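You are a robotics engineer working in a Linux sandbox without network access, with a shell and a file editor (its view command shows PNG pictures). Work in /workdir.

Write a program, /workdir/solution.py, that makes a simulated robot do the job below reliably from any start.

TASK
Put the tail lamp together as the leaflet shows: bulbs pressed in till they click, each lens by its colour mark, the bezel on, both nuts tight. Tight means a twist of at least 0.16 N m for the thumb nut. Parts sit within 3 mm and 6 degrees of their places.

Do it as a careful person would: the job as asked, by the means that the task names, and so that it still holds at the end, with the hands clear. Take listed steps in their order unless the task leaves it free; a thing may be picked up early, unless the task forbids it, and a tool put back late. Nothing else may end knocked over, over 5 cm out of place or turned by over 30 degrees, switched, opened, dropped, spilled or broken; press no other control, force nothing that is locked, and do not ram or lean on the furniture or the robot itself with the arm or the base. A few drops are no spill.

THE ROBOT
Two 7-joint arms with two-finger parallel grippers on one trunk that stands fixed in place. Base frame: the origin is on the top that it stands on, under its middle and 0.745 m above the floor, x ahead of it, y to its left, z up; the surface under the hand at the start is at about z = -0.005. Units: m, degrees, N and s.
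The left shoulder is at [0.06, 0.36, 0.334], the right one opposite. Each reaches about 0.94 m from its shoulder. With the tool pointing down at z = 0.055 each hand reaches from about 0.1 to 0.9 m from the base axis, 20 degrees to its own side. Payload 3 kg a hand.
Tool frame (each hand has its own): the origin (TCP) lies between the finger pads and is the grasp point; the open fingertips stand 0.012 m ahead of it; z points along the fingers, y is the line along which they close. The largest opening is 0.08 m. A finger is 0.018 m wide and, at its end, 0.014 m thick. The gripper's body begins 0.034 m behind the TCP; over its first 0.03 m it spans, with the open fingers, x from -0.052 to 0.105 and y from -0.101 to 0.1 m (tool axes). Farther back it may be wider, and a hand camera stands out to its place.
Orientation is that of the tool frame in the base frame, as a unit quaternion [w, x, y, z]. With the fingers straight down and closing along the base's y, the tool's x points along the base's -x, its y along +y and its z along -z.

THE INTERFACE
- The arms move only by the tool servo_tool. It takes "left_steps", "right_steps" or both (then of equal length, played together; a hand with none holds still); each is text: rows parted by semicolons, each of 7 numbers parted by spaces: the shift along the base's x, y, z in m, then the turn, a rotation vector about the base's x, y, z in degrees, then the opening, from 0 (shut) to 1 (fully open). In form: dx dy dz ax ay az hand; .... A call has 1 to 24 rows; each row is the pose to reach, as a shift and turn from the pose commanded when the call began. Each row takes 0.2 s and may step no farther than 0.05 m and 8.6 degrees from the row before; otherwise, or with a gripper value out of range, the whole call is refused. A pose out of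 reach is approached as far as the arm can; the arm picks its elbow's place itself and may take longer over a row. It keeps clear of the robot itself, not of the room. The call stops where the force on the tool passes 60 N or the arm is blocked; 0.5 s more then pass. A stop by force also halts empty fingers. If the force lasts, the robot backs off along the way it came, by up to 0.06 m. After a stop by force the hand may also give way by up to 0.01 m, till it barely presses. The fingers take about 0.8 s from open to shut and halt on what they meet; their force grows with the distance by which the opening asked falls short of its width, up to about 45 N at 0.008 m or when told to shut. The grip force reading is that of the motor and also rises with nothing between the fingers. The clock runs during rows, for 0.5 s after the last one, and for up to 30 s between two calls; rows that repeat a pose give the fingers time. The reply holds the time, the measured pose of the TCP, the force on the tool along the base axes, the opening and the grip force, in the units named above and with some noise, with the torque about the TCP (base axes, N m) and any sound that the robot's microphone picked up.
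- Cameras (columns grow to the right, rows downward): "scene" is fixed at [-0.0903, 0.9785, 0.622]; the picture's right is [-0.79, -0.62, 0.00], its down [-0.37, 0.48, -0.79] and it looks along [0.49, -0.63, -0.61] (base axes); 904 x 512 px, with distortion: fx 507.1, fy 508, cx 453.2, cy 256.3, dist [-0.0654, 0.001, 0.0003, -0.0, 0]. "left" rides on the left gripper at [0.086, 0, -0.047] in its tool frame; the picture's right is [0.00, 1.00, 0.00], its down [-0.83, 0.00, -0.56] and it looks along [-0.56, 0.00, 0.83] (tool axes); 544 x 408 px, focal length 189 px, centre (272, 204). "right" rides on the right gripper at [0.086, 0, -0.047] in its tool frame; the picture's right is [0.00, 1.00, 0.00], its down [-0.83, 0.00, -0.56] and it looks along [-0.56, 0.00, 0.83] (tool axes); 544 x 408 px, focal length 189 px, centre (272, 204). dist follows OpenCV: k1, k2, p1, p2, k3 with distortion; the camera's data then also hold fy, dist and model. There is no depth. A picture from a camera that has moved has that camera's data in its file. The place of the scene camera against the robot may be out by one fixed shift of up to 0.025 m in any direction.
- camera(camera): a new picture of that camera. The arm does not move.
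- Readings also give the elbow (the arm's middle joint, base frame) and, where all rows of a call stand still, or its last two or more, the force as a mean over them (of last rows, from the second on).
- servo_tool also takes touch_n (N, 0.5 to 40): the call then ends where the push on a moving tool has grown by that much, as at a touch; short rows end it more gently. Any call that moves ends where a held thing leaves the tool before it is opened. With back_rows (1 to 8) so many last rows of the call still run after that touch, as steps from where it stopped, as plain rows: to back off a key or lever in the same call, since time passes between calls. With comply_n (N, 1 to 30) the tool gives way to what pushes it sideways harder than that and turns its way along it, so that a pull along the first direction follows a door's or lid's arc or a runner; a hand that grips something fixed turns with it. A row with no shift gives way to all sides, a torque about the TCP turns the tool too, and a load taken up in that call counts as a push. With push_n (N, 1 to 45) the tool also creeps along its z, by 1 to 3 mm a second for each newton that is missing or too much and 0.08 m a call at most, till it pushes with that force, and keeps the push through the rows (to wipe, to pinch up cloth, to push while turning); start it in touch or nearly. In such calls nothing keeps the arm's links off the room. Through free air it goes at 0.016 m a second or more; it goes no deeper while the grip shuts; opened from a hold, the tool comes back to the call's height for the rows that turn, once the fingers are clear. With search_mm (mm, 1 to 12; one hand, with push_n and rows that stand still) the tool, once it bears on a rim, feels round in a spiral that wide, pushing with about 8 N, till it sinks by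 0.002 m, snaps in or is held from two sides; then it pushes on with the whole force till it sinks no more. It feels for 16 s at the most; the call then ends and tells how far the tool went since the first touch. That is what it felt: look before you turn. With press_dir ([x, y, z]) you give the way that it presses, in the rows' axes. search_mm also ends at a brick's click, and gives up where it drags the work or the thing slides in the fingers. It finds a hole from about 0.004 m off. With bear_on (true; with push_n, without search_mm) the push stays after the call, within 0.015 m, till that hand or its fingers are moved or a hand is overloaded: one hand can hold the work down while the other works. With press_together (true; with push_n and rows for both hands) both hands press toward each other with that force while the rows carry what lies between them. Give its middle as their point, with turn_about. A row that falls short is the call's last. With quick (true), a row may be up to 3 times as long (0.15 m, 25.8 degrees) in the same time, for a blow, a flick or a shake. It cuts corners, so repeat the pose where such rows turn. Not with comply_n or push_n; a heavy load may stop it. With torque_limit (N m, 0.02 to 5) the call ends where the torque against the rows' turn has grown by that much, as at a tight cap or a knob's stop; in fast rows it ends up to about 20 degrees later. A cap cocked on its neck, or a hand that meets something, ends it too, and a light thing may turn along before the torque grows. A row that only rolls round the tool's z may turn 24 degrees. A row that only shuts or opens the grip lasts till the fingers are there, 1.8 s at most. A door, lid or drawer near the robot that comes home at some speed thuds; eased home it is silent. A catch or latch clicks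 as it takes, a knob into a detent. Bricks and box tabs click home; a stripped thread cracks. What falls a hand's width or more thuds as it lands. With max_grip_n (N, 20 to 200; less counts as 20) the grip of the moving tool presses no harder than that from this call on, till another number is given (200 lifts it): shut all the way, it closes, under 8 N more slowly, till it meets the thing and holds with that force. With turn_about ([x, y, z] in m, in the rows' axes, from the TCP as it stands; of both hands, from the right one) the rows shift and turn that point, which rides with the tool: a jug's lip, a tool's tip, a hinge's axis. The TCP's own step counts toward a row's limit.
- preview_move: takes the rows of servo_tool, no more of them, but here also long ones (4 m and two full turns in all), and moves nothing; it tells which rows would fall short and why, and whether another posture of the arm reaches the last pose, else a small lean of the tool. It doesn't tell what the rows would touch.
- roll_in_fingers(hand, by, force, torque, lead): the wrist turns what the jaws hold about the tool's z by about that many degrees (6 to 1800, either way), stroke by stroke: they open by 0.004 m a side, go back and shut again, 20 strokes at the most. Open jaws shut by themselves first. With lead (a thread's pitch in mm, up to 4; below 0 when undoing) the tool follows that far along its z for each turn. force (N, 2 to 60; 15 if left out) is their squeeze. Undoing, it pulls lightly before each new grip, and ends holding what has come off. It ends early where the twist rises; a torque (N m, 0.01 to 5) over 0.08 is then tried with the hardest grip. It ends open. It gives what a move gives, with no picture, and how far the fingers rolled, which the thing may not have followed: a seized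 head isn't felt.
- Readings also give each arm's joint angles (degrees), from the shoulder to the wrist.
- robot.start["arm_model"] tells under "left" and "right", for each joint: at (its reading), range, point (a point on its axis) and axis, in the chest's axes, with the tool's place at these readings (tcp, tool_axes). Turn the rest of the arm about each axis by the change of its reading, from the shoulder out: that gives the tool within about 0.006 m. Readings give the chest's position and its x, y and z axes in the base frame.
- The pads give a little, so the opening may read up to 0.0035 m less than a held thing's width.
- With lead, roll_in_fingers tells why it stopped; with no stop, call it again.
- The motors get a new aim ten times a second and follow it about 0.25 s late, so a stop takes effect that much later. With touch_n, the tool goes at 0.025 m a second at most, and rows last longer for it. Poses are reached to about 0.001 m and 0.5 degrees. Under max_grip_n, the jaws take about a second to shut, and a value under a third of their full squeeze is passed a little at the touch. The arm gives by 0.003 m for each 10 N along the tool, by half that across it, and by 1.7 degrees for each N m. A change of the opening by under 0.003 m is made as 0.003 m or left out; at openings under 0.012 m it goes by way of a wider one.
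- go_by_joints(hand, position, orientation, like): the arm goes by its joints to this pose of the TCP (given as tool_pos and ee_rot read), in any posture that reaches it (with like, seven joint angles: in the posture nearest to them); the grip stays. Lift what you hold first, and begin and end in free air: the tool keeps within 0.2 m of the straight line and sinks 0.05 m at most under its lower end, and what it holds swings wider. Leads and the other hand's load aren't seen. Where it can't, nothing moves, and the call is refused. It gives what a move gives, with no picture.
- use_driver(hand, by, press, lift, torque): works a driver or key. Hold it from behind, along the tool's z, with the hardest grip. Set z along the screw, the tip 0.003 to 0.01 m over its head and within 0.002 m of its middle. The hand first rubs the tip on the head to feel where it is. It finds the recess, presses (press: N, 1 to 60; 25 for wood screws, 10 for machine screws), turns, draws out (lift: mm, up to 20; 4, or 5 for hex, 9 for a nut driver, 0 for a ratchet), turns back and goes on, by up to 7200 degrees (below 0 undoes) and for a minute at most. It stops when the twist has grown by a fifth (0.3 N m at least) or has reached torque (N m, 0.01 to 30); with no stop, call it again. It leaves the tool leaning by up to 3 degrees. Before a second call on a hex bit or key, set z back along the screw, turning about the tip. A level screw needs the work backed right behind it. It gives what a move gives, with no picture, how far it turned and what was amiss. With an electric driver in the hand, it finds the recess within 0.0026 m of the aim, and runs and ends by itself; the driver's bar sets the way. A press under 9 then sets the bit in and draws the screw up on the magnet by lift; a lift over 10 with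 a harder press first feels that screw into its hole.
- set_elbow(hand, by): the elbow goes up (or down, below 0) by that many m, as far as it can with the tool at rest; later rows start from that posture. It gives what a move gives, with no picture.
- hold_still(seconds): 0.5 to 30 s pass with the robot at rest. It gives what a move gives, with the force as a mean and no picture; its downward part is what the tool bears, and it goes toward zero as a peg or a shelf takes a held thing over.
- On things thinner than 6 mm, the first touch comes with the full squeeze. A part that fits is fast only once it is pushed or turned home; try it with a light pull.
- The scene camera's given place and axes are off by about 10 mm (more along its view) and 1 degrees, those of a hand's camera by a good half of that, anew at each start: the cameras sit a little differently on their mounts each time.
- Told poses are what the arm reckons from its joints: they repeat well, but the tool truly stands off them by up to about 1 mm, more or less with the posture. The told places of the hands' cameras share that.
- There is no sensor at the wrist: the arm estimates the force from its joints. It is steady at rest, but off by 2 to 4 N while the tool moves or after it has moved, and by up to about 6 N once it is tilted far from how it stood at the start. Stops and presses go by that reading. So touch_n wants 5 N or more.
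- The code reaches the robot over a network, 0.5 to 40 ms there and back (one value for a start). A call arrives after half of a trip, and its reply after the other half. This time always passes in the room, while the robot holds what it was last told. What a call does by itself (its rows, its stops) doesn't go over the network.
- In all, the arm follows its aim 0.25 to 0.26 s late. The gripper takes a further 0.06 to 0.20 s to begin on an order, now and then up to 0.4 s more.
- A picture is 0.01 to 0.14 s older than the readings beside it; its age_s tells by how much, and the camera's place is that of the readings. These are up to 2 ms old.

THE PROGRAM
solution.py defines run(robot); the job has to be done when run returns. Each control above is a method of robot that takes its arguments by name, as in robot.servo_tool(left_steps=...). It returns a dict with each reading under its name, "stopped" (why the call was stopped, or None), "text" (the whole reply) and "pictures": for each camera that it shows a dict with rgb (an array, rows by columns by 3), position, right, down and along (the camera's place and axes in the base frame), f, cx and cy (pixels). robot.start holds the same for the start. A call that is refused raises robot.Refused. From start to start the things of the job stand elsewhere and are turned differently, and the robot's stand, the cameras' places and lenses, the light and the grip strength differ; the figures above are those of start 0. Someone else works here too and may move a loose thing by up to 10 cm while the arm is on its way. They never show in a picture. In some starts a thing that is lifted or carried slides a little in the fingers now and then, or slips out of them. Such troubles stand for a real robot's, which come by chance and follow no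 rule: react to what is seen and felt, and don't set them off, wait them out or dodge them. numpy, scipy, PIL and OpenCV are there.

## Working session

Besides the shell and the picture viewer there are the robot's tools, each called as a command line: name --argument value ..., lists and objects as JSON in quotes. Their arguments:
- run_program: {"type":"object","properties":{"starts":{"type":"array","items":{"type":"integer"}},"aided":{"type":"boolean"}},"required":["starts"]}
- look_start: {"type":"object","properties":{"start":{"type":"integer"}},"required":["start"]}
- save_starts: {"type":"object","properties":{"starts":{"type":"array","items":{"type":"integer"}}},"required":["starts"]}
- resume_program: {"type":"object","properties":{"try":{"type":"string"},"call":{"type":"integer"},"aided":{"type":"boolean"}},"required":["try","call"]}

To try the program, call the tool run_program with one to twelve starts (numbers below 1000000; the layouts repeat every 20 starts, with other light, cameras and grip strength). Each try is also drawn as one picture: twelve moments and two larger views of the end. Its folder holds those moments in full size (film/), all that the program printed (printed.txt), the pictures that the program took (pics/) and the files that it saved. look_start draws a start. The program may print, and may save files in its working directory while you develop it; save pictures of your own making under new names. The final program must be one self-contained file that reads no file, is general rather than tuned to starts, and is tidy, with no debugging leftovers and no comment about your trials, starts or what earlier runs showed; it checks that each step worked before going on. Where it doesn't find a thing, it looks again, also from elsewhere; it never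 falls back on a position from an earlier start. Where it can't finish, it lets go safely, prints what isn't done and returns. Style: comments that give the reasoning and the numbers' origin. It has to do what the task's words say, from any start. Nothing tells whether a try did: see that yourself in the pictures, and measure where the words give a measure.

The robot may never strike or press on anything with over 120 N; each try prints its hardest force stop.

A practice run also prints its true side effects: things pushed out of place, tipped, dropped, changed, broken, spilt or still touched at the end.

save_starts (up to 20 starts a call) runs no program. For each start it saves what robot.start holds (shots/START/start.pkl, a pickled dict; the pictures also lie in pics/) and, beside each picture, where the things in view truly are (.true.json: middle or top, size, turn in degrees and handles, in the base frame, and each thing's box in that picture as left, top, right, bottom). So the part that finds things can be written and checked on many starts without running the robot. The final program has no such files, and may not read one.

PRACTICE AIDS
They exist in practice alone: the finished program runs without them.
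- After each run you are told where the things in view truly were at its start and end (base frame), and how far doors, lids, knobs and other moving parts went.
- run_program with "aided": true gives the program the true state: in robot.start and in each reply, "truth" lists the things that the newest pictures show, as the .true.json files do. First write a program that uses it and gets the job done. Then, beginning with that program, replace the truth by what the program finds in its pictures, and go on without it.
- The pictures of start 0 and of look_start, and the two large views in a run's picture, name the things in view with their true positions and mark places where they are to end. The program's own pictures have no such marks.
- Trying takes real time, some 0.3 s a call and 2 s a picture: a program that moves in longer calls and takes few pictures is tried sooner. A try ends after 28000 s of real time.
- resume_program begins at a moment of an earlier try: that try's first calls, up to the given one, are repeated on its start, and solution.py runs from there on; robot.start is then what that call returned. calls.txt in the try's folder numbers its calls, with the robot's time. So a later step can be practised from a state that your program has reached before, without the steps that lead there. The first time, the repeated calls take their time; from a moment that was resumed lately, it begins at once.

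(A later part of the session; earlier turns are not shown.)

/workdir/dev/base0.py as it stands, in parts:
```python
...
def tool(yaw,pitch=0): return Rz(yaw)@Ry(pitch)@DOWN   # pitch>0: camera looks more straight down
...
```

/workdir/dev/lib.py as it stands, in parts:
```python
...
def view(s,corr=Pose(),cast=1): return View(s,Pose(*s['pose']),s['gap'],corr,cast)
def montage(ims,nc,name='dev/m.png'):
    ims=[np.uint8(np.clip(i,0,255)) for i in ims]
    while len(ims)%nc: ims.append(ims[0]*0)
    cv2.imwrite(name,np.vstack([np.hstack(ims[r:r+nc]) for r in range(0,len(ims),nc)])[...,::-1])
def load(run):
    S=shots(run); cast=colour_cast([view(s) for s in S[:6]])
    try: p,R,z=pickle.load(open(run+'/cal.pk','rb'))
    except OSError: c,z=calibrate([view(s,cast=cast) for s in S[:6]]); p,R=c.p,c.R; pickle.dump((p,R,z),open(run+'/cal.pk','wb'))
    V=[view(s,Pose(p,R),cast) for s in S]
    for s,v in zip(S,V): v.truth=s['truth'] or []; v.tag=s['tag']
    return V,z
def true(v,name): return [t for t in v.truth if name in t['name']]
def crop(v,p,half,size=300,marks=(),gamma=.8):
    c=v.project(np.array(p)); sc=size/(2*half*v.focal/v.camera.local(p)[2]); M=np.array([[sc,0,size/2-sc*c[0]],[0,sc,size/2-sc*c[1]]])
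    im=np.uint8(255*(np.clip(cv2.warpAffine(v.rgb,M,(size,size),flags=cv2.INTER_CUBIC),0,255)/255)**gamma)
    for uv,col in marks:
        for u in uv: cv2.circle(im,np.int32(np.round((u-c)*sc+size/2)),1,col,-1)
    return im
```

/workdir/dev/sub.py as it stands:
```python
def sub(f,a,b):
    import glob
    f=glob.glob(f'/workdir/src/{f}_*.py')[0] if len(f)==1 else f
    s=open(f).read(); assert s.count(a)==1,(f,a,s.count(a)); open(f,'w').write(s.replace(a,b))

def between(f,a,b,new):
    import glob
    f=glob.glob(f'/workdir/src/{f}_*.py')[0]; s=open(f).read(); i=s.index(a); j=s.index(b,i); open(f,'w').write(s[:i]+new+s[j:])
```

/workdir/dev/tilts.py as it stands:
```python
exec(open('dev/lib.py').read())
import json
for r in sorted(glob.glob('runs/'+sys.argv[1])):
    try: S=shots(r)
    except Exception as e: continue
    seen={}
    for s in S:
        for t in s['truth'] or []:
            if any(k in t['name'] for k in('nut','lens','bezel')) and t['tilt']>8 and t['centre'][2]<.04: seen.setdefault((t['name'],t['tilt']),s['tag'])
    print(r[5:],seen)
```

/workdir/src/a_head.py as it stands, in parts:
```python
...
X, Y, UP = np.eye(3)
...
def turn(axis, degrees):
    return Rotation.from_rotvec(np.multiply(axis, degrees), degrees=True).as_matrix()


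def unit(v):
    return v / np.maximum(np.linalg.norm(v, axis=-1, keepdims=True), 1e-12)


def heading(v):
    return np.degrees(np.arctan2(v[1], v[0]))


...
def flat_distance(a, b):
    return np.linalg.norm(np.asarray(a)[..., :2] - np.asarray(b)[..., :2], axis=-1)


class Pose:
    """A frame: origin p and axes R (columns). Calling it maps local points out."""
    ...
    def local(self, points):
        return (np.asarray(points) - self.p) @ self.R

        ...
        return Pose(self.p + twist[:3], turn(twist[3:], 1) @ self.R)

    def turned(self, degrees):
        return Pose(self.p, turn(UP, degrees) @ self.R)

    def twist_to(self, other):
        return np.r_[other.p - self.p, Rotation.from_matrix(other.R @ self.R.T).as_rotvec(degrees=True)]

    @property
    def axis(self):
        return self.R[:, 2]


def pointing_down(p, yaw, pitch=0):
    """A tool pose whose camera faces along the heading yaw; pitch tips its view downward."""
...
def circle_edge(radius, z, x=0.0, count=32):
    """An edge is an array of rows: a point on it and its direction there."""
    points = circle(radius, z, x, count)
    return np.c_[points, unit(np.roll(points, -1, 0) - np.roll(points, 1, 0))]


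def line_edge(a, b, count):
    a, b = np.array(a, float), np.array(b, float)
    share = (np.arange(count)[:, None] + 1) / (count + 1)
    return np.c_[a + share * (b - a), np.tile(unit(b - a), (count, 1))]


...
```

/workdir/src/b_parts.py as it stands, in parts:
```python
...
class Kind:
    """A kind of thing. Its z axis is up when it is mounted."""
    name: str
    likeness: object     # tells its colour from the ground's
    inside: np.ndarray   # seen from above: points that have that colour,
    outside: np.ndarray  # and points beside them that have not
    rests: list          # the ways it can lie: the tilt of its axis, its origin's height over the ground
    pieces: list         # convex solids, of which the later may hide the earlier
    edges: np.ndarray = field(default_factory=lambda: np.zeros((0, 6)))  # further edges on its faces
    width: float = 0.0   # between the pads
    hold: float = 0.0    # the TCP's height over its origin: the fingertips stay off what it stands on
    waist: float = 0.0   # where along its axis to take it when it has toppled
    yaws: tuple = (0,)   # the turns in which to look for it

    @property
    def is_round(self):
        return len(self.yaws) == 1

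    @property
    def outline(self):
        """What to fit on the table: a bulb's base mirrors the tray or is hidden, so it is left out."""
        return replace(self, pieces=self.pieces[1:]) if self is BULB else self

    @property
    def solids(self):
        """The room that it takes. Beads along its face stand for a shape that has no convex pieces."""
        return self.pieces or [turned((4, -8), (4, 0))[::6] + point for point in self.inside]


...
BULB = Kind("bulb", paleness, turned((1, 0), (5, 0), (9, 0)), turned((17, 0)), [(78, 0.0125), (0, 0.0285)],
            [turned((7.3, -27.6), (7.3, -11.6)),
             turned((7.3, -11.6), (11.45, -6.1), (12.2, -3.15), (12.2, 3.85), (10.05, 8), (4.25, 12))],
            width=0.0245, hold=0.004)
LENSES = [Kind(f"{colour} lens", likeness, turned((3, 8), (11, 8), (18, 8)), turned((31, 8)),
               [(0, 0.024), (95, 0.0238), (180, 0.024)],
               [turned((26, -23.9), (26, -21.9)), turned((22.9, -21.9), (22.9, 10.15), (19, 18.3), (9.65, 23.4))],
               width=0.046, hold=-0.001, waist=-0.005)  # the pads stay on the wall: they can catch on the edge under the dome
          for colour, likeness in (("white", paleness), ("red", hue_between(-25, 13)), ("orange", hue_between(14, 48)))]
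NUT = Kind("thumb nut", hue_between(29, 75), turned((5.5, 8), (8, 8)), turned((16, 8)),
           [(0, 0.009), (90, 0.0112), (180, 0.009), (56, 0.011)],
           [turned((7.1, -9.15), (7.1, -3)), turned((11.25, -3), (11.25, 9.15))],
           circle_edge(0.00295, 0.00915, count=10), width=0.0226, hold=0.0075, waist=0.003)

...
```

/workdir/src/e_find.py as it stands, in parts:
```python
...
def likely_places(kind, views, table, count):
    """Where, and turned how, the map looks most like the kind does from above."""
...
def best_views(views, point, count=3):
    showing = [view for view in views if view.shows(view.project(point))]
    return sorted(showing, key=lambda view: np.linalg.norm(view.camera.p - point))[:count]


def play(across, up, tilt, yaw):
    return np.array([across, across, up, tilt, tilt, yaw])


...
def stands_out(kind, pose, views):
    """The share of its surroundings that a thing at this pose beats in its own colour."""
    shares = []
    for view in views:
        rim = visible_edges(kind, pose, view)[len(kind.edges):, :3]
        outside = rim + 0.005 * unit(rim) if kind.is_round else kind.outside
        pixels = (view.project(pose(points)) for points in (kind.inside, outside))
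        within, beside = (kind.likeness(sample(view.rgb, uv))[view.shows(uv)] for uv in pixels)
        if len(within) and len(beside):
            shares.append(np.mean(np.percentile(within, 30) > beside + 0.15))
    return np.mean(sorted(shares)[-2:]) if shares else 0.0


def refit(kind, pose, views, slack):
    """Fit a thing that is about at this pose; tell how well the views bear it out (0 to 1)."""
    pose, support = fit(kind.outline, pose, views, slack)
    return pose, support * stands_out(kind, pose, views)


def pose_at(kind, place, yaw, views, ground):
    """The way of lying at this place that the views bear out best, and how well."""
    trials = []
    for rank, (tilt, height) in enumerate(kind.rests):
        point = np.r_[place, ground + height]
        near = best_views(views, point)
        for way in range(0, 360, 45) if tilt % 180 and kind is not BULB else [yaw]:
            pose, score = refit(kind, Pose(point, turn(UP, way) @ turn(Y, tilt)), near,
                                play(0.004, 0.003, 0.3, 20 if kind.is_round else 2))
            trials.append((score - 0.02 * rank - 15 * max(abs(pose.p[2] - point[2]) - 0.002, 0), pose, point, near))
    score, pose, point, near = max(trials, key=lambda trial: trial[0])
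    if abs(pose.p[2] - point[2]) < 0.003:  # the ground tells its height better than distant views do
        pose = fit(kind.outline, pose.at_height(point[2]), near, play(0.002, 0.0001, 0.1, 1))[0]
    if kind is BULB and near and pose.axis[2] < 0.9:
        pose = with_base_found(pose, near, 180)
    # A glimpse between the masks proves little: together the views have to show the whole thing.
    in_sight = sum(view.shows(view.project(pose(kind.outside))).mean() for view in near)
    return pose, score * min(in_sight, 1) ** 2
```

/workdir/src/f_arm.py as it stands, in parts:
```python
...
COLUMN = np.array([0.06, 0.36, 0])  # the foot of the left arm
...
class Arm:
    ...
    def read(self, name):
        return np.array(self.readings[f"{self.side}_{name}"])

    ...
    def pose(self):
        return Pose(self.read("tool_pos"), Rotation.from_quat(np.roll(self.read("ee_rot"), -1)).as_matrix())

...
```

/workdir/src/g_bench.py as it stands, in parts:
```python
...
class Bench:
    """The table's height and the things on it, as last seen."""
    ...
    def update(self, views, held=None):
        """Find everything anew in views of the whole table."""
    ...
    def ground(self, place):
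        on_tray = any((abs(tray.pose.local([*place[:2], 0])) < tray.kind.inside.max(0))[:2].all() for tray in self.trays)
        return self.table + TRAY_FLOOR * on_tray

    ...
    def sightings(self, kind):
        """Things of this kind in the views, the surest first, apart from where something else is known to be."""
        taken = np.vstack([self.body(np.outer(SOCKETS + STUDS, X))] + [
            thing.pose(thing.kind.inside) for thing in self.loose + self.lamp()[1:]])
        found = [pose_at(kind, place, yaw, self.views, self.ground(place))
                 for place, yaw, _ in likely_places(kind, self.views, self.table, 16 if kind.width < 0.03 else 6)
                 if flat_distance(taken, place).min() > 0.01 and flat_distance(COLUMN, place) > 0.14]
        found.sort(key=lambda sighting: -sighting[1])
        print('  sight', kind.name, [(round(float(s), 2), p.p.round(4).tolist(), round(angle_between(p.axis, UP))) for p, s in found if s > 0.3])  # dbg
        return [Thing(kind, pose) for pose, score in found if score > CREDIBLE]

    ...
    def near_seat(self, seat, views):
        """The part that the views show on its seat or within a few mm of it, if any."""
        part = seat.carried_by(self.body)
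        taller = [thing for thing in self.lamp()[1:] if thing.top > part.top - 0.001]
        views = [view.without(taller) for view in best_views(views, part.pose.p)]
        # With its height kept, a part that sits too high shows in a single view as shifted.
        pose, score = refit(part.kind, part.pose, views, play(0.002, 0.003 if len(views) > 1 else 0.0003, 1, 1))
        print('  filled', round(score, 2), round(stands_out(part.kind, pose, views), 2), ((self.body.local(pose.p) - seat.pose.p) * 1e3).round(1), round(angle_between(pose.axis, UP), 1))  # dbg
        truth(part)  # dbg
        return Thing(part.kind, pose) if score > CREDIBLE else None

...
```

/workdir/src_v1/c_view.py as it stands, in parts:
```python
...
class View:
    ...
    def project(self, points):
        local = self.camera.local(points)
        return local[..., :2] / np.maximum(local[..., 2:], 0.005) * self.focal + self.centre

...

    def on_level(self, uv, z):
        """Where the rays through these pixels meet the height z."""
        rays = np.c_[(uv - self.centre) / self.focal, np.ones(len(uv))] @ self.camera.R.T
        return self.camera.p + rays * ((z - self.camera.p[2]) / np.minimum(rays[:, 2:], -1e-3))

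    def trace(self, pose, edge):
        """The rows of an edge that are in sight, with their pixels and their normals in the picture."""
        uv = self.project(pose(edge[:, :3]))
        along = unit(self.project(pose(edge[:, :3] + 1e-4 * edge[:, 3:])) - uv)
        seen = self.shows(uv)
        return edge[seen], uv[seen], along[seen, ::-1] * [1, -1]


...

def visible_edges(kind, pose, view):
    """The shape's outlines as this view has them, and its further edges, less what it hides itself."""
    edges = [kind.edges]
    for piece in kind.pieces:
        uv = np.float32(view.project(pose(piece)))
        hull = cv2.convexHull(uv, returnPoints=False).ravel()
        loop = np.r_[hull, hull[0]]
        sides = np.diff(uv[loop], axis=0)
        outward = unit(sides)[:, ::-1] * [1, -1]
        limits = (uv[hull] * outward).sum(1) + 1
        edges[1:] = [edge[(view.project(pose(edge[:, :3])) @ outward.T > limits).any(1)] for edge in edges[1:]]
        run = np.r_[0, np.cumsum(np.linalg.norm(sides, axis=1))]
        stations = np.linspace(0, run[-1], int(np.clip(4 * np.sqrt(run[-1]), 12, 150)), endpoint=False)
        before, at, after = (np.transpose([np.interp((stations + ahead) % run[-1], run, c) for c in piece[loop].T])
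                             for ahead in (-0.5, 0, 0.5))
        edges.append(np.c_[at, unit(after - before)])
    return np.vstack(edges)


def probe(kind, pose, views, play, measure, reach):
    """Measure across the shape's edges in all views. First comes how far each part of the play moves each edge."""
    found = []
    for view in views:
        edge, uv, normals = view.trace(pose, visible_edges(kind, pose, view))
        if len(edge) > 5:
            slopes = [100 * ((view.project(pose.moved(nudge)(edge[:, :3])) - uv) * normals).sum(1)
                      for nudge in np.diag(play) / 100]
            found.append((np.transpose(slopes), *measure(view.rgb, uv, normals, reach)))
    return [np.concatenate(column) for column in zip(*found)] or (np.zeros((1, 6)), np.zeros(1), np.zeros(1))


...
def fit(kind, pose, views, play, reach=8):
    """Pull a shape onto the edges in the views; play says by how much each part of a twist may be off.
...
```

```bash
cd /workdir && for r in runs/046*; do echo $r; grep -vE "^#|sight|spot|marks" $r/log.txt | cut -c1-130; done
```

```text
runs/046_start205
== thumb nut
  follow 0.9 [ 0.1 -0.3 -0. ]
  grasp 6.6 0.0 False [  0.582 -63.334 -46.666]
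  follow 0.84 [ 0.1  0.3 -0. ]
    truth thumb nut [0.321, -0.16, 0.008] err [0.3 0.3 0.1] tilt 0 0.1 yaw -92.0 2.2
  target [0.3855 0.0361 0.0041] 180
  follow 0.73 [-0.4 -0.7  0. ]
  grasp 6.6 0.0 False [  0.459 -44.955 -45.045]
  follow 0.68 [-0.2 -0.7 -0.1]
    truth thumb nut [0.385, 0.036, 0.004] err [-0.1 -1.3  0.1] tilt 180 180.0 yaw -30.0 -179.5
  tip 0.011003236617649341 [   0.32    1.79 -100.  ]
Setback: the thumb nut had toppled
  target [0.3838 0.3731 0.0063] 90
  follow 0.8 [-0.3 -0.8  0. ]
  grasp 6.3 0.0 False [   0.324    2.694 -102.444]
  follow 0.78 [-0.2 -1.2  0.1]
    truth thumb nut [0.383, 0.373, 0.007] err [ 0.3 -1.9 -0.6] tilt 90 90.0 yaw -9.0 -80.6
  tip 0.00594966597846857 [   0.33    0.   -100.  ]
Setback: the thumb nut had toppled
  target [0.3916 0.3518 0.0041] 0
  follow 0.88 [-0.   0.4 -0. ]
  grasp 6.6 0.0 False [  0.332  -1.354 -48.646]
  follow 0.81 [ 0.2 -0.2 -0. ]
    truth thumb nut [0.391, 0.352, 0.004] err [ 0.7 -0.1  0. ] tilt 0 0.0 yaw 39.0 -0.5
  held 0.78 [ 0.2 -0.1  8.1] [-0.5  0.2]
    truth thumb nut [0.391, 0.352, 0.107] err [-0.   0.1 -0.4] tilt 0 0.4 yaw 39.0 -0.5
  OK 2
== red lens
  follow 0.91 [ 0.2 -0.7 -0. ]
  grasp 6.4 0.0 False [  0.494  32.247 -92.247]
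  follow 0.83 [-0.1 -0.3  0.2]
    truth red lens [0.477, 0.624, 0.023] err [ 0.9 -0.6  0.3] tilt 0 0.0 yaw -96.0 0.5
  target [0.4028 0.0373 0.0189] 95
  follow 0.8 [ 0.4  0.2 -0.1]
  grasp 6.1 0.0 False [   0.467  -43.536 -148.44 ]
  follow 0.81 [ 0.6 -0.3 -0.1]
    truth red lens [0.402, 0.038, 0.018] err [ 1.8 -0.8  0.7] tilt 95 95.0 yaw 73.0 168.1
  tip 0.0038466512002140484 [   0.476  -39.036 -100.   ]
Setback: the red lens had toppled
  target [0.4308 0.0619 0.0191] 0
  follow 0.91 [-0.4 -0.8 -0. ]
  grasp 6.6 0.0 False [  0.476 -38.899 -41.101]
  follow 0.88 [-0.1 -0.2  0.2]
    truth red lens [0.43, 0.062, 0.019] err [ 0.3 -1.   0.3] tilt 0 0.0 yaw 176.0 2.7
  held 0.69 [ 0.6 -0.2 -1.6] [ 0. -0.]
    truth red lens [0.43, 0.062, 0.116] err [-0.2 -0.4  0.8] tilt 0 0.2 yaw 175.0 2.7
  OK 1
== thumb nut
  follow 0.83 [-0.1  0.3 -0. ]
  grasp 6.6 0.0 False [  0.332  -1.353 -38.647]
  follow 0.83 [-0.1  0.2 -0.1]
    truth thumb nut [0.392, 0.352, 0.004] err [-0.4  0.3  0. ] tilt 0 0.0 yaw 39.0 0.7
  target [0.4421 0.5942 0.0081] 180
  follow 0.67 [0.6 0.  0. ]
  grasp 6.6 0.0 False [  0.449  31.474 -41.474]
  follow 0.63 [-0.1 -0.4 -0. ]
    truth thumb nut [0.441, 0.594, 0.008] err [ 1.5 -0.1  0.2] tilt 180 180.0 yaw -15.0 179.4
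  tip 0.010240399079247987 [   0.38    0.   -100.  ]
Setback: the thumb nut had toppled
  target [0.4348 0.3525 0.0061] 56
  follow 0.85 [ 0.1 -0.6 -0. ]
  grasp 4.9 0.6 False [  0.374  -0.861 -68.293]
  follow 0.83 [0.1 0.  0.1]
    truth thumb nut [0.434, 0.353, 0.006] err [ 1.  -1.   0.2] tilt 53 56.0 yaw 72.0 106.2
  tip 0.011637300820634099 [   0.33     1.736 -100.   ]
Setback: the thumb nut had toppled
  target [0.389  0.3775 0.0041] 0
  follow 0.94 [-0.1  0.3 -0. ]
  grasp 6.5 0.0 False [  0.329   3.094 -73.094]
  follow 0.79 [-0.1 -0.1 -0. ]
    truth thumb nut [0.389, 0.378, 0.004] err [-0.3 -0.3  0. ] tilt 0 0.0 yaw 58.0 1.4
  held 0.85 [0.1 0.2 7.7] [-0.4  0.1]
    truth thumb nut [0.388, 0.378, 0.107] err [ 0.8 -0.1 -0.3] tilt 0 0.4 yaw 59.0 1.4
  OK 2
== white lens
  follow 0.91 [ 0.1 -0.4  0.1]
  grasp 6.5 0.0 False [  0.456  22.992 -52.992]
  follow 0.8 [ 0.3 -0.3  0.2]
    truth white lens [0.479, 0.538, 0.023] err [ 1.4 -0.   0.5] tilt 0 0.0 yaw -96.0 3.0
Setback: not seen
Setback: not seen
Setback: not seen
Setback: not seen
Setback: not seen
Setback: not seen
Not fitted: 1 white lens, 1 red lens, 1 orange lens, 1 bezel, 2 thumb nut, 3 bulb.
runs/046_start207
== thumb nut
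  follow 0.81 [-0.1 -0.4 -0. ]
  grasp 6.6 0.0 False [  0.665 -70.389 -49.611]
  follow 0.86 [ 0.2  0.5 -0. ]
    truth thumb nut [0.283, -0.267, 0.009] err [ 0.4  1.2 -0.7] tilt 0 0.0 yaw -94.0 0.7
  target [ 0.2783 -0.0371  0.0044] 0
  follow 0.51 [ 0.3  2.2 -0. ]
  grasp 6.6 0.0 False [  0.451 -61.033 -48.967]
  follow 0.55 [ 0.8  1.6 -0. ]
    truth thumb nut [0.278, -0.037, 0.005] err [ 1.4  3.7 -0.6] tilt 180 0.0 yaw -55.0 0.4
  held 0.55 [-1.8 -0.2 -3. ] [-15.3   1.9]
    truth thumb nut [0.278, -0.038, 0.107] err [ 0.7  3.3 10.5] tilt 180 15.7 yaw -55.0 11.9
  OK 0
== white lens
  follow 0.84 [-0.4  0.1  0.1]
  grasp 6.6 0.0 False [  0.416  11.041 -51.041]
  follow 0.83 [ 0.1 -0.2  0.2]
  target [ 0.4226 -0.0894  0.0192] 95
  follow 0.78 [-0.4  0.3  0.1]
  grasp 6.2 0.0 False [  0.581 -50.848  31.467]
  follow 0.87 [-0.8 -0.1  0.2]
  tip 0.021879119994721044 [   0.385  -65.433 -100.   ]
Setback: the white lens had toppled
  target [ 0.2124 -0.0002  0.0195] 0
  follow 0.84 [-0.  -0.8  0.1]
  grasp 6.6 0.0 False [  0.392 -67.116 -42.884]
  follow 0.79 [0.2 0.2 0.2]
  held 0.69 [ 0.9  0.  -1.3] [ 0.3 -0. ]
  OK 1
== thumb nut
  follow 0.74 [-0.2 -0.4 -0. ]
  grasp 6.3 0.0 False [ 0.294 -1.436 61.436]
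  follow 0.75 [-0.2 -0.2 -0. ]
  target [ 0.352  -0.0664 -0.0008] 0
  follow 0.66 [ 0.1 -0.5 -0. ]
  grasp 6.6 0.0 False [  0.517 -55.619 -44.381]
  follow 0.54 [-0.5 -0.3  0.1]
  held 0.6 [8.6 0.5 0.2] [11.9  0.2]
  OK 0
== white lens
  follow 0.86 [-0.  -0.5  0.1]
  grasp 6.6 0.0 False [  0.392 -67.059 -42.941]
  follow 0.77 [ 0.  -0.3  0.2]
Setback: not seen
Setback: not seen
Setback: not seen
Setback: not seen
Setback: not seen
Setback: not seen
Not fitted: 1 white lens, 1 red lens, 1 orange lens, 1 bezel, 2 thumb nut, 3 bulb.
```

```bash
cd /workdir && grep -E "sight white" runs/046_start205/log.txt | tail -4 | cut -c1-200; grep -E "sight (white|thumb)|heard" runs/046_start207/log.txt | cut -c1-220 | head -24; cat runs/046_start207/printed.txt | head; python dev/tilts.py '046*'
```

```text
  sight white lens []
  sight white lens []
  sight white lens []
  sight white lens []
  sight white lens [(0.88, [0.4688, 0.4399, 0.0235], 0)]
  sight thumb nut [(0.77, [0.3538, 0.3531, 0.0084], 0), (0.76, [0.2833, -0.266, 0.0084], 0), (0.31, [0.6851, 0.5892, 0.0066], 90)]
  sight white lens [(0.88, [0.4688, 0.4398, 0.0235], 0)]
  sight thumb nut [(0.81, [0.3539, 0.3531, 0.0084], 0), (0.61, [0.2783, -0.0371, 0.0044], 0), (0.31, [0.0266, 0.6484, 0.0064], 56)]
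  sight white lens [(0.87, [0.4689, 0.4396, 0.0235], 0)]
  sight thumb nut [(0.79, [0.354, 0.3529, 0.0084], 0), (0.61, [0.2791, -0.0377, 0.0044], 0)]
  sight white lens [(0.78, [0.4226, -0.0894, 0.0192], 95)]
  sight thumb nut [(0.76, [0.3537, 0.353, 0.0084], 0), (0.61, [0.2784, -0.0367, 0.0007], 0), (0.31, [0.6855, 0.589, 0.0066], 90)]
  sight white lens [(0.88, [0.2124, -0.0002, 0.0195], 0)]
  sight thumb nut [(0.8, [0.3538, 0.3529, 0.0084], 0), (0.6, [0.2782, -0.0367, 0.0002], 0)]
  sight white lens [(0.88, [0.2128, -0.0003, 0.0194], 0)]
  sight thumb nut [(0.81, [0.3539, 0.353, 0.0084], 0), (0.61, [0.2782, -0.0365, 0.001], 0)]
  sight white lens [(0.88, [0.2129, -0.0001, 0.0194], 0)]
  sight thumb nut [(0.7, [0.352, -0.0664, -0.0008], 0), (0.6, [0.2789, -0.0376, 0.0044], 0)]
  sight white lens [(0.88, [0.2128, -0.0004, 0.0194], 0)]
  sight thumb nut [(0.73, [0.3518, -0.0664, 0.0001], 0), (0.57, [0.2787, -0.0377, 0.0044], 0)]
  sight white lens []
  sight thumb nut [(0.72, [0.3522, -0.0664, -0.0005], 0), (0.6, [0.2785, -0.0366, 0.0009], 0), (0.32, [0.6862, 0.5887, 0.0066], 90)]
  sight white lens [(0.32, [0.4099, -0.1996, 0.0232], 95)]
  sight thumb nut [(0.69, [0.3519, -0.0665, -0.0006], 0), (0.63, [0.2782, -0.0369, -0.0004], 0)]
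  sight white lens [(0.37, [0.3805, -0.3623, 0.0192], 95), (0.35, [0.4119, -0.1986, 0.0232], 95)]
  sight thumb nut [(0.62, [0.3521, -0.0666, 0.0044], 180), (0.61, [0.2786, -0.0371, 0.0044], 180)]
  sight white lens []
  sight thumb nut [(0.74, [0.3523, -0.0664, -0.0008], 0), (0.6, [0.2789, -0.0376, 0.0044], 0)]
calls 457 shots 103 cpu 162
046_start205 {('thumb nut', 180): '#48', ('thumb nut', 90): '#91', ('red lens', 95): '#214', ('thumb nut', 53): '#379', ('white lens', 180): '#502'}
046_start207 {('thumb nut', 180): '#48'}
```

View /workdir/runs/046_start207/film.png

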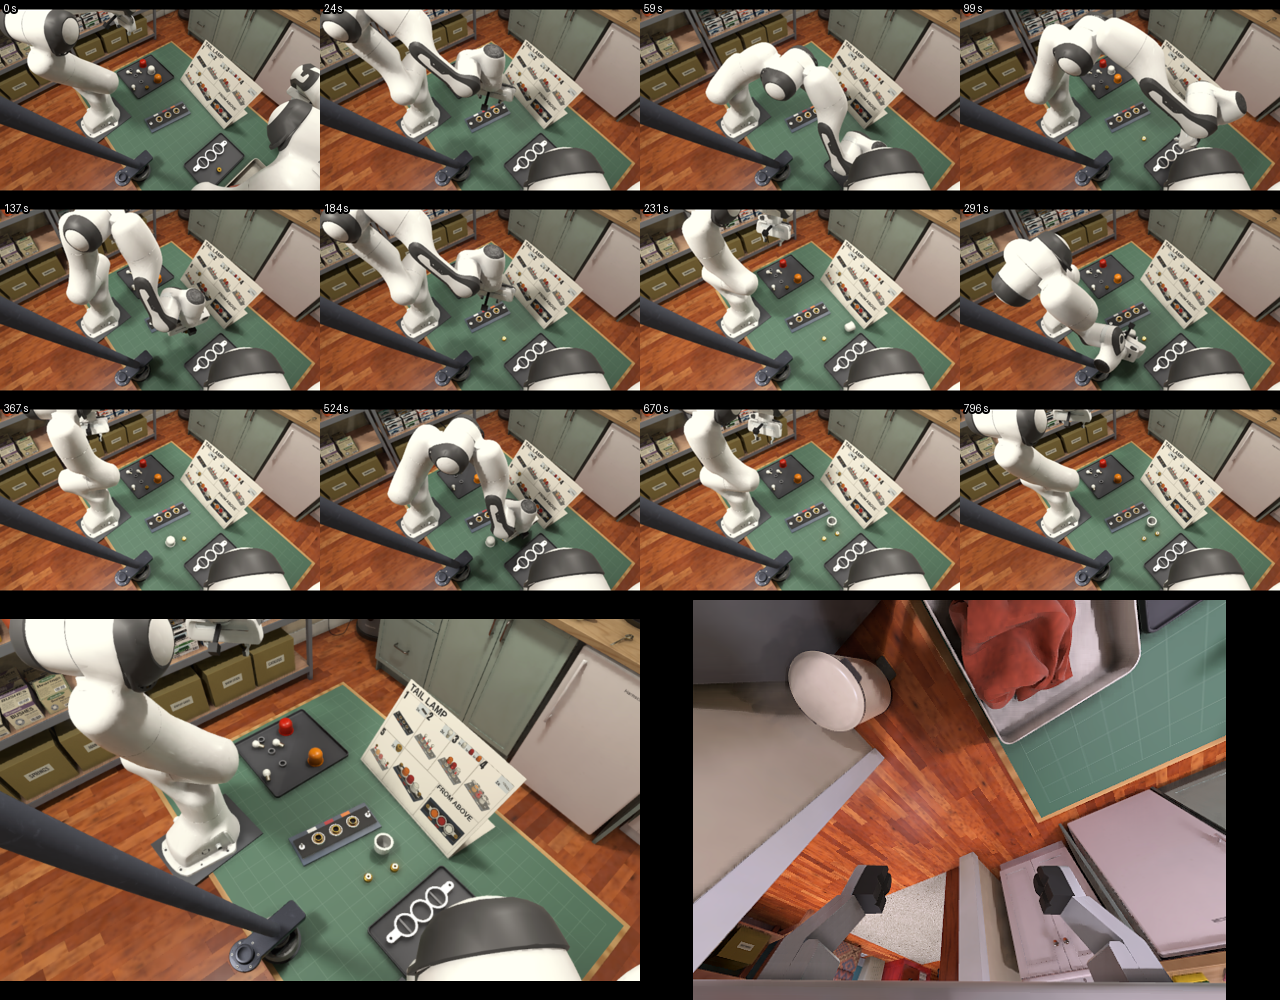

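```bash
cd /workdir && cat > dev/t.py <<'EOF'
exec(open('dev/lib.py').read())
ims=[]
for run,p,half,kind in (('046_start205',[.456,.615,.023],.045,LENSES[0]),('030_start5',None,.045,LENSES[2]),('046_start207',[.352,-.0665,.0044],.02,NUT),('046_start207',[.2785,-.037,.0044],.02,NUT)):
    V,z=load('runs/'+run); V=V[-6:]
    if p is None: p=[t for v in V for t in true(v,'orange lens')][-1]['centre']
    for v in (best_views(V,np.array(p),3)*3)[:3]:
        P=Pose(p,turn(Y,180))
        ims+=[crop(v,p,half,200),crop(v,p,half,200,[(v.project(P(visible_edges(kind,P,v)[:,:3])),(255,0,255))])]
montage(ims,6)
EOF
python dev/t.py
```

```text
(no output)
```

View /workdir/dev/m.png

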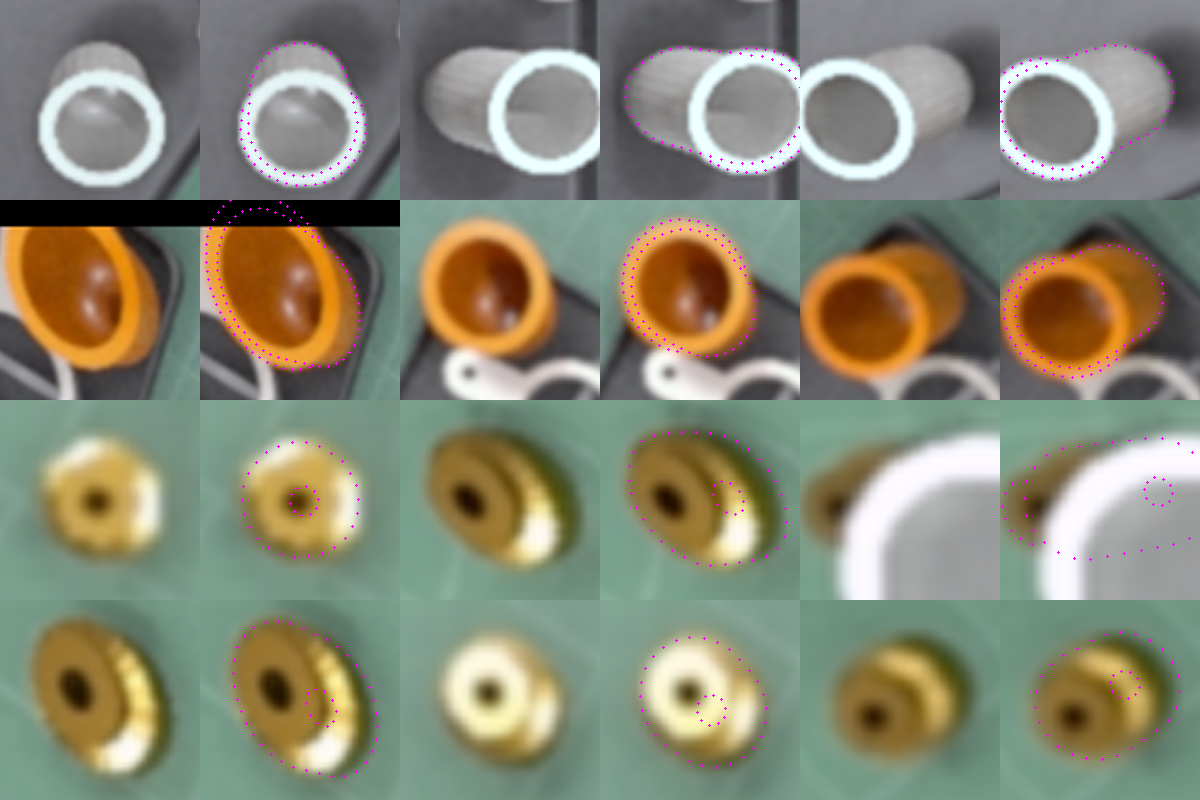

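```bash
cd /workdir && python - <<'EOF'
exec(open('dev/sub.py').read())
between('c','def visible_edges(','        uv = np.float32(view.project(pose(piece)))','''def outlines(kind, pose, view):
    """The edges along which this view sees the shape's pieces end, less what the shape hides itself."""
    edges = [NO_EDGES]
    for piece in kind.pieces[::-1 if view.sees_foot(pose) else 1]:
''')
sub('c','edges[1:] = [edge[(view.project(pose(edge[:, :3])) @ outward.T > limits).any(1)] for edge in edges[1:]]','edges = [edge[(view.project(pose(edge[:, :3])) @ outward.T > limits).any(1)] for edge in edges]')
sub('c','''        edge, uv, normals = view.trace(pose, visible_edges(kind, pose, view))
''','''        on_face = kind.foot_edges if view.sees_foot(pose) else kind.edges
        edge, uv, normals = view.trace(pose, np.vstack([on_face, outlines(kind, pose, view)]))
''')
sub('c','''    def on_level(''','''    def sees_foot(self, pose):
        return pose.local(self.camera.p)[2] < 0

    def on_level(''')
sub('e','''        rim = visible_edges(kind, pose, view)[len(kind.edges):, :3]
        outside = rim + 0.005 * unit(rim) if kind.is_round else kind.outside
        pixels = (view.project(pose(points)) for points in (kind.inside, outside))
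''','''        rim = outlines(kind, pose, view)[:, :3]
        inside = kind.pieces[0] * [0.9, 0.9, 1] if pose.axis[2] < -0.9 else kind.inside  # on its head, only its foot is lit
        outside = rim + 0.005 * unit(rim) if kind.is_round else kind.outside
        pixels = (view.project(pose(points)) for points in (inside, outside))
''')
sub('b','''    edges: np.ndarray = field(default_factory=lambda: np.zeros((0, 6)))  # further edges on its faces
''','''    edges: np.ndarray = field(default_factory=NO_EDGES.copy)       # further edges, seen from its top
    foot_edges: np.ndarray = field(default_factory=NO_EDGES.copy)  # and from its foot
''')
sub('b','# convex solids, of which the later may hide the earlier','# convex solids, from its foot to its top')
sub('a','''def line_edge(''','''NO_EDGES = np.zeros((0, 6))


def line_edge(''')
sub('b','''               width=0.046, hold=-0.001, waist''','''               foot_edges=circle_edge(0.0205, -0.0239),
               width=0.046, hold=-0.001, waist''')
sub('b','circle_edge(0.00295, 0.00915, count=10), width','*(circle_edge(0.00295, z, count=10) for z in (0.00915, -0.00915)), width')
EOF
cat > dev/tloose.py <<'EOF'
# check the survey's sightings against the truth, for every tour in the runs
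exec(open('dev/lib.py').read())
import io,contextlib
for run in sorted(sum((glob.glob('runs/'+a) for a in sys.argv[2:]),[])):
    V,z=load(run); high=[i for i,v in enumerate(V) if v.tool.p[2]>.2 and v.gap>.03]; tours=[i for i in high if abs(heading(V[i].tool.p-COLUMN)-64)<6 and i+5 in high]
    tours=eval('tours'+sys.argv[1]); print(run[5:],end=' ')
    for i in tours:
        views=V[i:i+6]; b=Bench(z); o=io.StringIO(); T={(t['name'],tuple(t['centre'])):t for v in views for t in v.truth}.values()
        with contextlib.redirect_stdout(o): b.update(views)
        out=[]; lines=[l for l in o.getvalue().split('\n') if 'sight' in l]
        for th in b.loose:
            sc=[s for l in lines if th.kind.name in l for s,p,t in eval(l[l.index('['):]) if flat_distance(p,th.pose.p)<.001][0]
            c=[t for t in T if th.kind.name in t['name']]
            if not T:
                if th.kind is NUT or th.kind is LENSES[0]: out.append(f'{th.kind.name[:3]}{th.tilt:.0f}:{sc}')
                continue
            t=min(c,key=lambda t:flat_distance(t['centre'],th.pose.p)); e=np.linalg.norm(th.pose([0,0,-.008*(th.kind is BULB)])-t['centre'])*1e3
            if e>4 or abs(t['tilt']-th.tilt)>10 or sc<.55 or (t['tilt']>10 and th.kind is not BULB): out.append(f"{th.kind.name[:3]}{th.tilt:.0f}/{t['tilt']}:{sc}"+(f' e{e:.0f}' if e>3 else ''))
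        print(views[0].tag,len(b.loose),*out,end=' | ')
    print()
EOF
python dev/tloose.py '[:]' '046*'
```

```text
046_start205 #6 9 | #48 9 thu0/180:0.71 e4 | #91 9 thu0/90:0.68 e3 | #132 8 | #173 9 | #214 9 red95/95:0.56 | #254 9 | #294 9 | #336 9 thu0/180:0.72 e5 | #379 9 thu56/53:0.82 | #420 8 | #461 9 | #502 8 | #520 8 | #538 7 | #556 8 | #574 8 | #592 7 | 
046_start207 #6 9 | #48 9 thu0/180:0.61 | #89 9 whi0:0.87 thu0:0.79 thu0:0.61 | #130 9 whi95:0.78 thu0:0.78 thu0:0.61 | #171 9 whi0:0.88 thu0:0.8 thu0:0.6 | #211 9 whi0:0.88 thu0:0.81 thu0:0.61 | #269 9 whi0:0.88 thu0:0.7 thu0:0.6 | #310 9 whi0:0.88 thu0:0.73 thu0:0.57 | #351 8 thu0:0.72 thu0:0.6 | #369 8 thu0:0.69 thu0:0.63 | #387 8 thu0:0.59 thu0:0.56 | #405 8 thu0:0.74 thu0:0.6 | #423 8 thu0:0.69 thu0:0.61 | #441 8 thu0:0.6 thu180:0.56 | 
```

```bash
cd /workdir && cat > dev/t.py <<'EOF'
exec(open('dev/lib.py').read())
V,z=load('runs/046_start205'); ims=[]
for tag,kind,half in (('#48',NUT,.02),('#91',NUT,.02),('#132',NUT,.02),('#214',LENSES[1],.045),('#502',LENSES[0],.045)):
    i=[v.tag for v in V].index(tag); views=V[i:i+6]
    t=max([t for v in views for t in true(v,kind.name)],key=lambda t:(t['tilt'],-t['centre'][2])); p=np.array(t['centre']); near=best_views(views,p)
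    pl=likely_places(kind,views,z,16); print(tag,t['tilt'],[(k,round(float(s),2),round(flat_distance(q,p)*1e3)) for k,(q,_,s) in enumerate(pl) if flat_distance(q,p)<.04])
    for tilt,h in kind.rests:
        r=max((fit(kind,Pose(p,turn(UP,w)@turn(Y,tilt)),near,play(.004,.003,.3,20)) for w in (range(0,360,45) if tilt%180 else [0])),key=lambda r:r[1])
        print('   ',tilt,round(r[1],2),round(stands_out(kind,r[0],near),2),((r[0].p-p)*1e3).round(1))
        if abs(tilt-t['tilt'])<5 and tag!='#132':
            for v in near: ims+=[crop(v,p,half,200),crop(v,p,half,200,[(v.project(r[0](np.vstack([kind.foot_edges if v.sees_foot(r[0]) else kind.edges,outlines(kind,r[0],v)])[:,:3])),(255,0,255))])]
montage(ims,6)
EOF
python dev/t.py
```

```text
#48 180 [(1, 0.33, 3)]
    0 0.74 1.0 [ 0.1  0.1 -4.3]
    90 0.7 0.86 [-1.6  1.2 -1.1]
    180 0.79 0.83 [0.2 0.2 1.5]
    56 0.7 1.0 [ 2.2 -1.6 -3.7]
#91 90 [(1, 0.31, 1)]
    0 0.69 1.0 [ 1.   1.4 -2.9]
    90 0.77 0.9 [ 0.7  0.2 -0.5]
    180 0.59 0.88 [1.  1.1 2.9]
    56 0.67 1.0 [ 1.8  5.  -2.6]
#132 0 [(1, 0.43, 1)]
    0 0.89 1.0 [ 0.6 -0.2 -0.3]
    90 0.63 0.85 [-0.1 -0.1  3.4]
    180 0.46 0.9 [ 0.8 -0.3 -0.3]
    56 0.63 1.0 [ 0.7 -2.9  0.5]
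#214 95 [(0, 0.48, 3)]
    0 0.47 0.94 [ 2.2 -0.6 -1.6]
    95 0.67 0.86 [ 0.7 -0.5  0.1]
    180 0.26 0.0 [-3.8  0.3 -0.7]
#502 180 [(11, 0.46, 11)]
    0 0.48 0.75 [1.3 1.2 4.8]
    95 0.51 0.86 [ 1.1  0.8 -1.7]
    180 0.82 1.0 [ 0.5 -0.3  0.1]
```

View /workdir/dev/m.png

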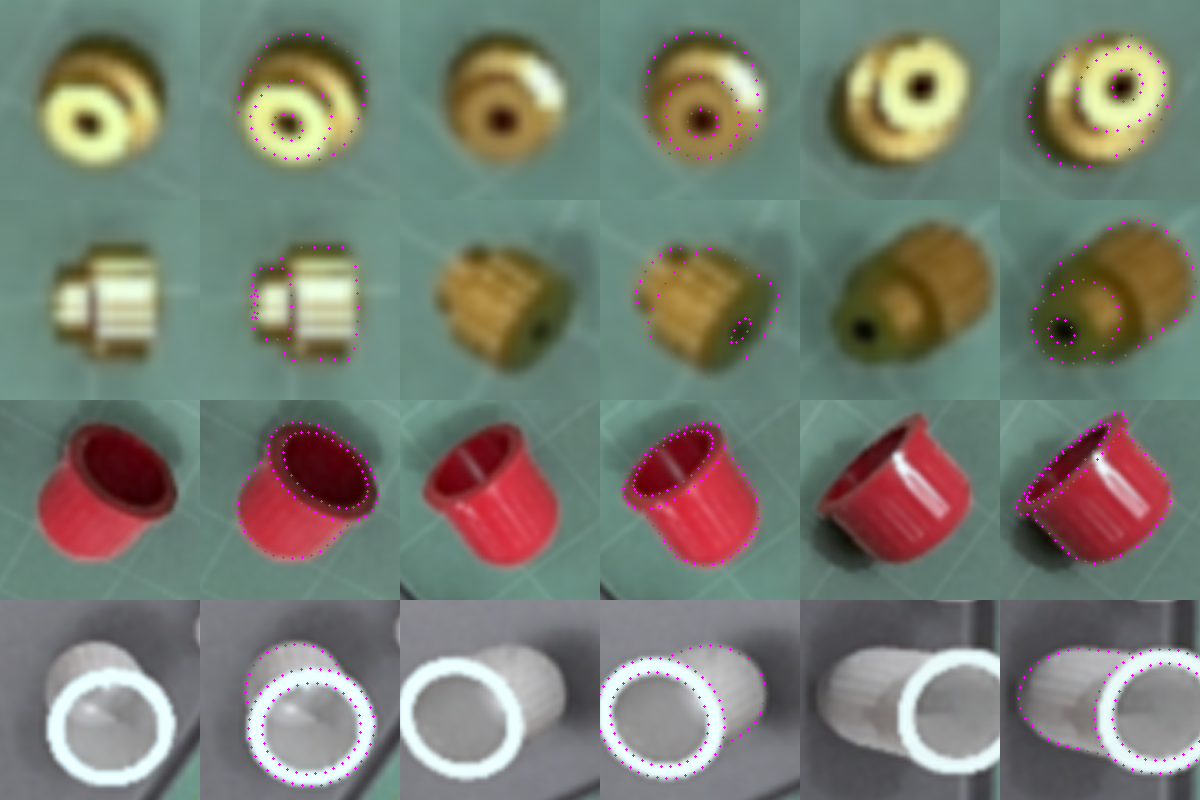

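```bash
cd /workdir && python - <<'EOF'
exec(open('dev/sub.py').read())
between('e','def refit(','    if abs(pose.p[2] - point[2]) < 0.003','''def pose_at(kind, place, yaw, views, ground):
    """The way of lying at this place that the views bear out best, and how well (0 to 1)."""
    trials = []
    for rank, (tilt, height) in enumerate(kind.rests):
        point = np.r_[place, ground + height]
        near = best_views(views, point)
        for way in range(0, 360, 45) if tilt % 180 and kind is not BULB else [yaw]:
            pose, support = fit(kind.outline, Pose(point, turn(UP, way) @ turn(Y, tilt)), near,
                                play(0.004, 0.003, 0.3, 20 if kind.is_round else 2))
            share, afloat = stands_out(kind, pose, near), max(abs(pose.p[2] - point[2]) - 0.0015, 0)
            merit = support * min(share, 0.75) - 0.01 * rank - 40 * afloat
            trials.append((merit, support * share - 12 * afloat, pose, point, near))
    _, score, pose, point, near = max(trials, key=lambda trial: trial[0])
''')
sub('g','''        pose, score = refit(part.kind, part.pose, views, play(0.002, 0.003 if len(views) > 1 else 0.0003, 1, 1))
''','''        pose, score = fit(part.kind.outline, part.pose, views, play(0.002, 0.003 if len(views) > 1 else 0.0003, 1, 1))
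        score *= stands_out(part.kind, pose, views)
''')
sub('g','''        found = [pose_at(kind, place, yaw, self.views, self.ground(place))
                 for place, yaw, _ in likely_places(kind, self.views, self.table, 16 if kind.width < 0.03 else 6)
''','''        places = likely_places(kind, self.views, self.table, 16 if kind.width < 0.03 else 6)
        if kind is LENSES[0]:  # on its head, only its flange is white
            places += likely_places(replace(kind, inside=kind.sole * [1, 1, -1]), self.views, self.table, 6)
        found = [pose_at(kind, place, yaw, self.views, self.ground(place)) for place, yaw, _ in places
''')
sub('e','kind.pieces[0] * [0.9, 0.9, 1] if pose.axis[2] < -0.9 else kind.inside  # on its head, only its foot is lit','kind.sole if pose.axis[2] < -0.9 else kind.inside')
sub('b','''    @property
    def solids(self):''','''    @property
    def sole(self):
        return self.pieces[0] * [0.9, 0.9, 1]

    @property
    def solids(self):''')
EOF
python dev/tloose.py '[:]' '046*' & python dev/tloose.py '[:2]' '044*' '040*' > /tmp/o.txt; wait; cat /tmp/o.txt
```

```text
046_start205 #6 9 | #48 9 thu180/180:0.66 | #91 9 thu90/90:0.69 | #132 8 | #173 9 | #214 9 red95/95:0.58 | #254 9 | #294 9 | #336 9 thu180/180:0.69 | #379 9 thu56/53:0.88 | #420 8 | #461 9 | #502 9 whi180/180:0.82 | #520 9 whi180/180:0.83 | #538 8 whi180/180:0.82 | #556 9 whi180/180:0.83 | #574 9 whi180/180:0.83 | #592 8 whi180/180:0.83 | 
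046_start207 #6 9 | #48 9 thu180/180:0.61 | #89 9 whi0:0.87 thu0:0.79 thu180:0.6 | #130 9 whi95:0.81 thu0:0.78 thu180:0.61 | #171 9 whi0:0.88 thu0:0.8 thu180:0.59 | #211 9 whi0:0.88 thu0:0.81 thu180:0.6 | #269 9 whi0:0.88 thu180:0.66 thu180:0.61 | #310 9 whi0:0.88 thu180:0.68 thu180:0.6 | #351 9 whi180:0.79 thu180:0.67 thu180:0.61 | #369 9 whi180:0.79 thu180:0.65 thu180:0.6 | #387 9 whi180:0.79 thu180:0.6 thu180:0.57 | #405 9 whi180:0.79 thu180:0.68 thu180:0.62 | #423 9 whi180:0.79 thu180:0.66 thu180:0.62 | #441 9 whi180:0.82 thu180:0.62 thu180:0.6 | 
040_start11 #6 9 | #134 7 | 
040_start12 #6 9 | #198 7 | 
040_start14 #6 9 | #179 7 | 
040_start15 #6 9 | #230 7 | 
040_start16 #6 9 | #179 8 bul0/0:0.51 e18 | 
040_start17 #6 9 | #211 8 bul0/0:0.51 e18 | 
040_start18 #6 9 | #214 8 bul0/0:0.43 e17 | 
040_start19 #6 9 | #161 6 | 
044_start200 #6 9 | #204 7 | 
044_start201 #6 9 | #243 7 | 
044_start202 #6 9 | #151 9 bul78/0:0.43 e119 | 
044_start203 #6 9 | #134 9 bul0/0:0.5 e15 | 
044_start204 #6 9 | #130 8 | 
044_start212 #6 9 | #201 7 | 
044_start216 #6 9 | #192 9 bul0/0:0.52 e18 bul78/0:0.42 e29 | 
044_start218 #6 9 | #136 8 | 
```

```bash
cd /workdir && cat > dev/t.py <<'EOF'
exec(open('dev/lib.py').read())
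import io,contextlib
ims=[]
for run,tags in (('046_start205',('#132','#538')),('040_start19',None)):
  V,z=load('runs/'+run)
  tags=tags or [v.tag for v in V if v.tool.p[2]>.2 and abs(heading(v.tool.p-COLUMN)-64)<6 and 380<int(v.tag[1:])<420]
  for tag in tags:
    i=[v.tag for v in V].index(tag); views=V[i:i+6]; b=Bench(z)
    with contextlib.redirect_stdout(io.StringIO()): b.update(views)
    for t in {tuple(t['centre']):t for v in views for t in true(v,'nut')}.values():
        p=np.array(t['centre'])
        if min(flat_distance(p,th.pose.p) for th in b.loose)>.012:
            pl=likely_places(NUT,b.views,z,40); print(tag,t['name'],p,[(k,round(float(s),2),round(flat_distance(q,p)*1e3)) for k,(q,_,s) in enumerate(pl) if flat_distance(q,p)<.04],pose_at(NUT,p[:2],0,b.views,b.ground(p))[1],[round(float(s),2) for q,_,s in pl[:18]])
            ims+=[crop(v,p,.04,200) for v in (best_views(b.views,p)*3)[:3]]
montage(ims,3)
EOF
python dev/t.py
```

```text
Traceback (most recent call last):
  File "/workdir/dev/t.py", line 9, in <module>
    with contextlib.redirect_stdout(io.StringIO()): b.update(views)
                                                    ~~~~~~~~^^^^^^^
  File "/workdir/src/g_bench.py", line 50, in update
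    self.find_body()
    ~~~~~~~~~~~~~~^^
  File "/workdir/src/g_bench.py", line 102, in find_body
    raise Setback("the lamp body is not to be seen")
Setback: the lamp body is not to be seen
```

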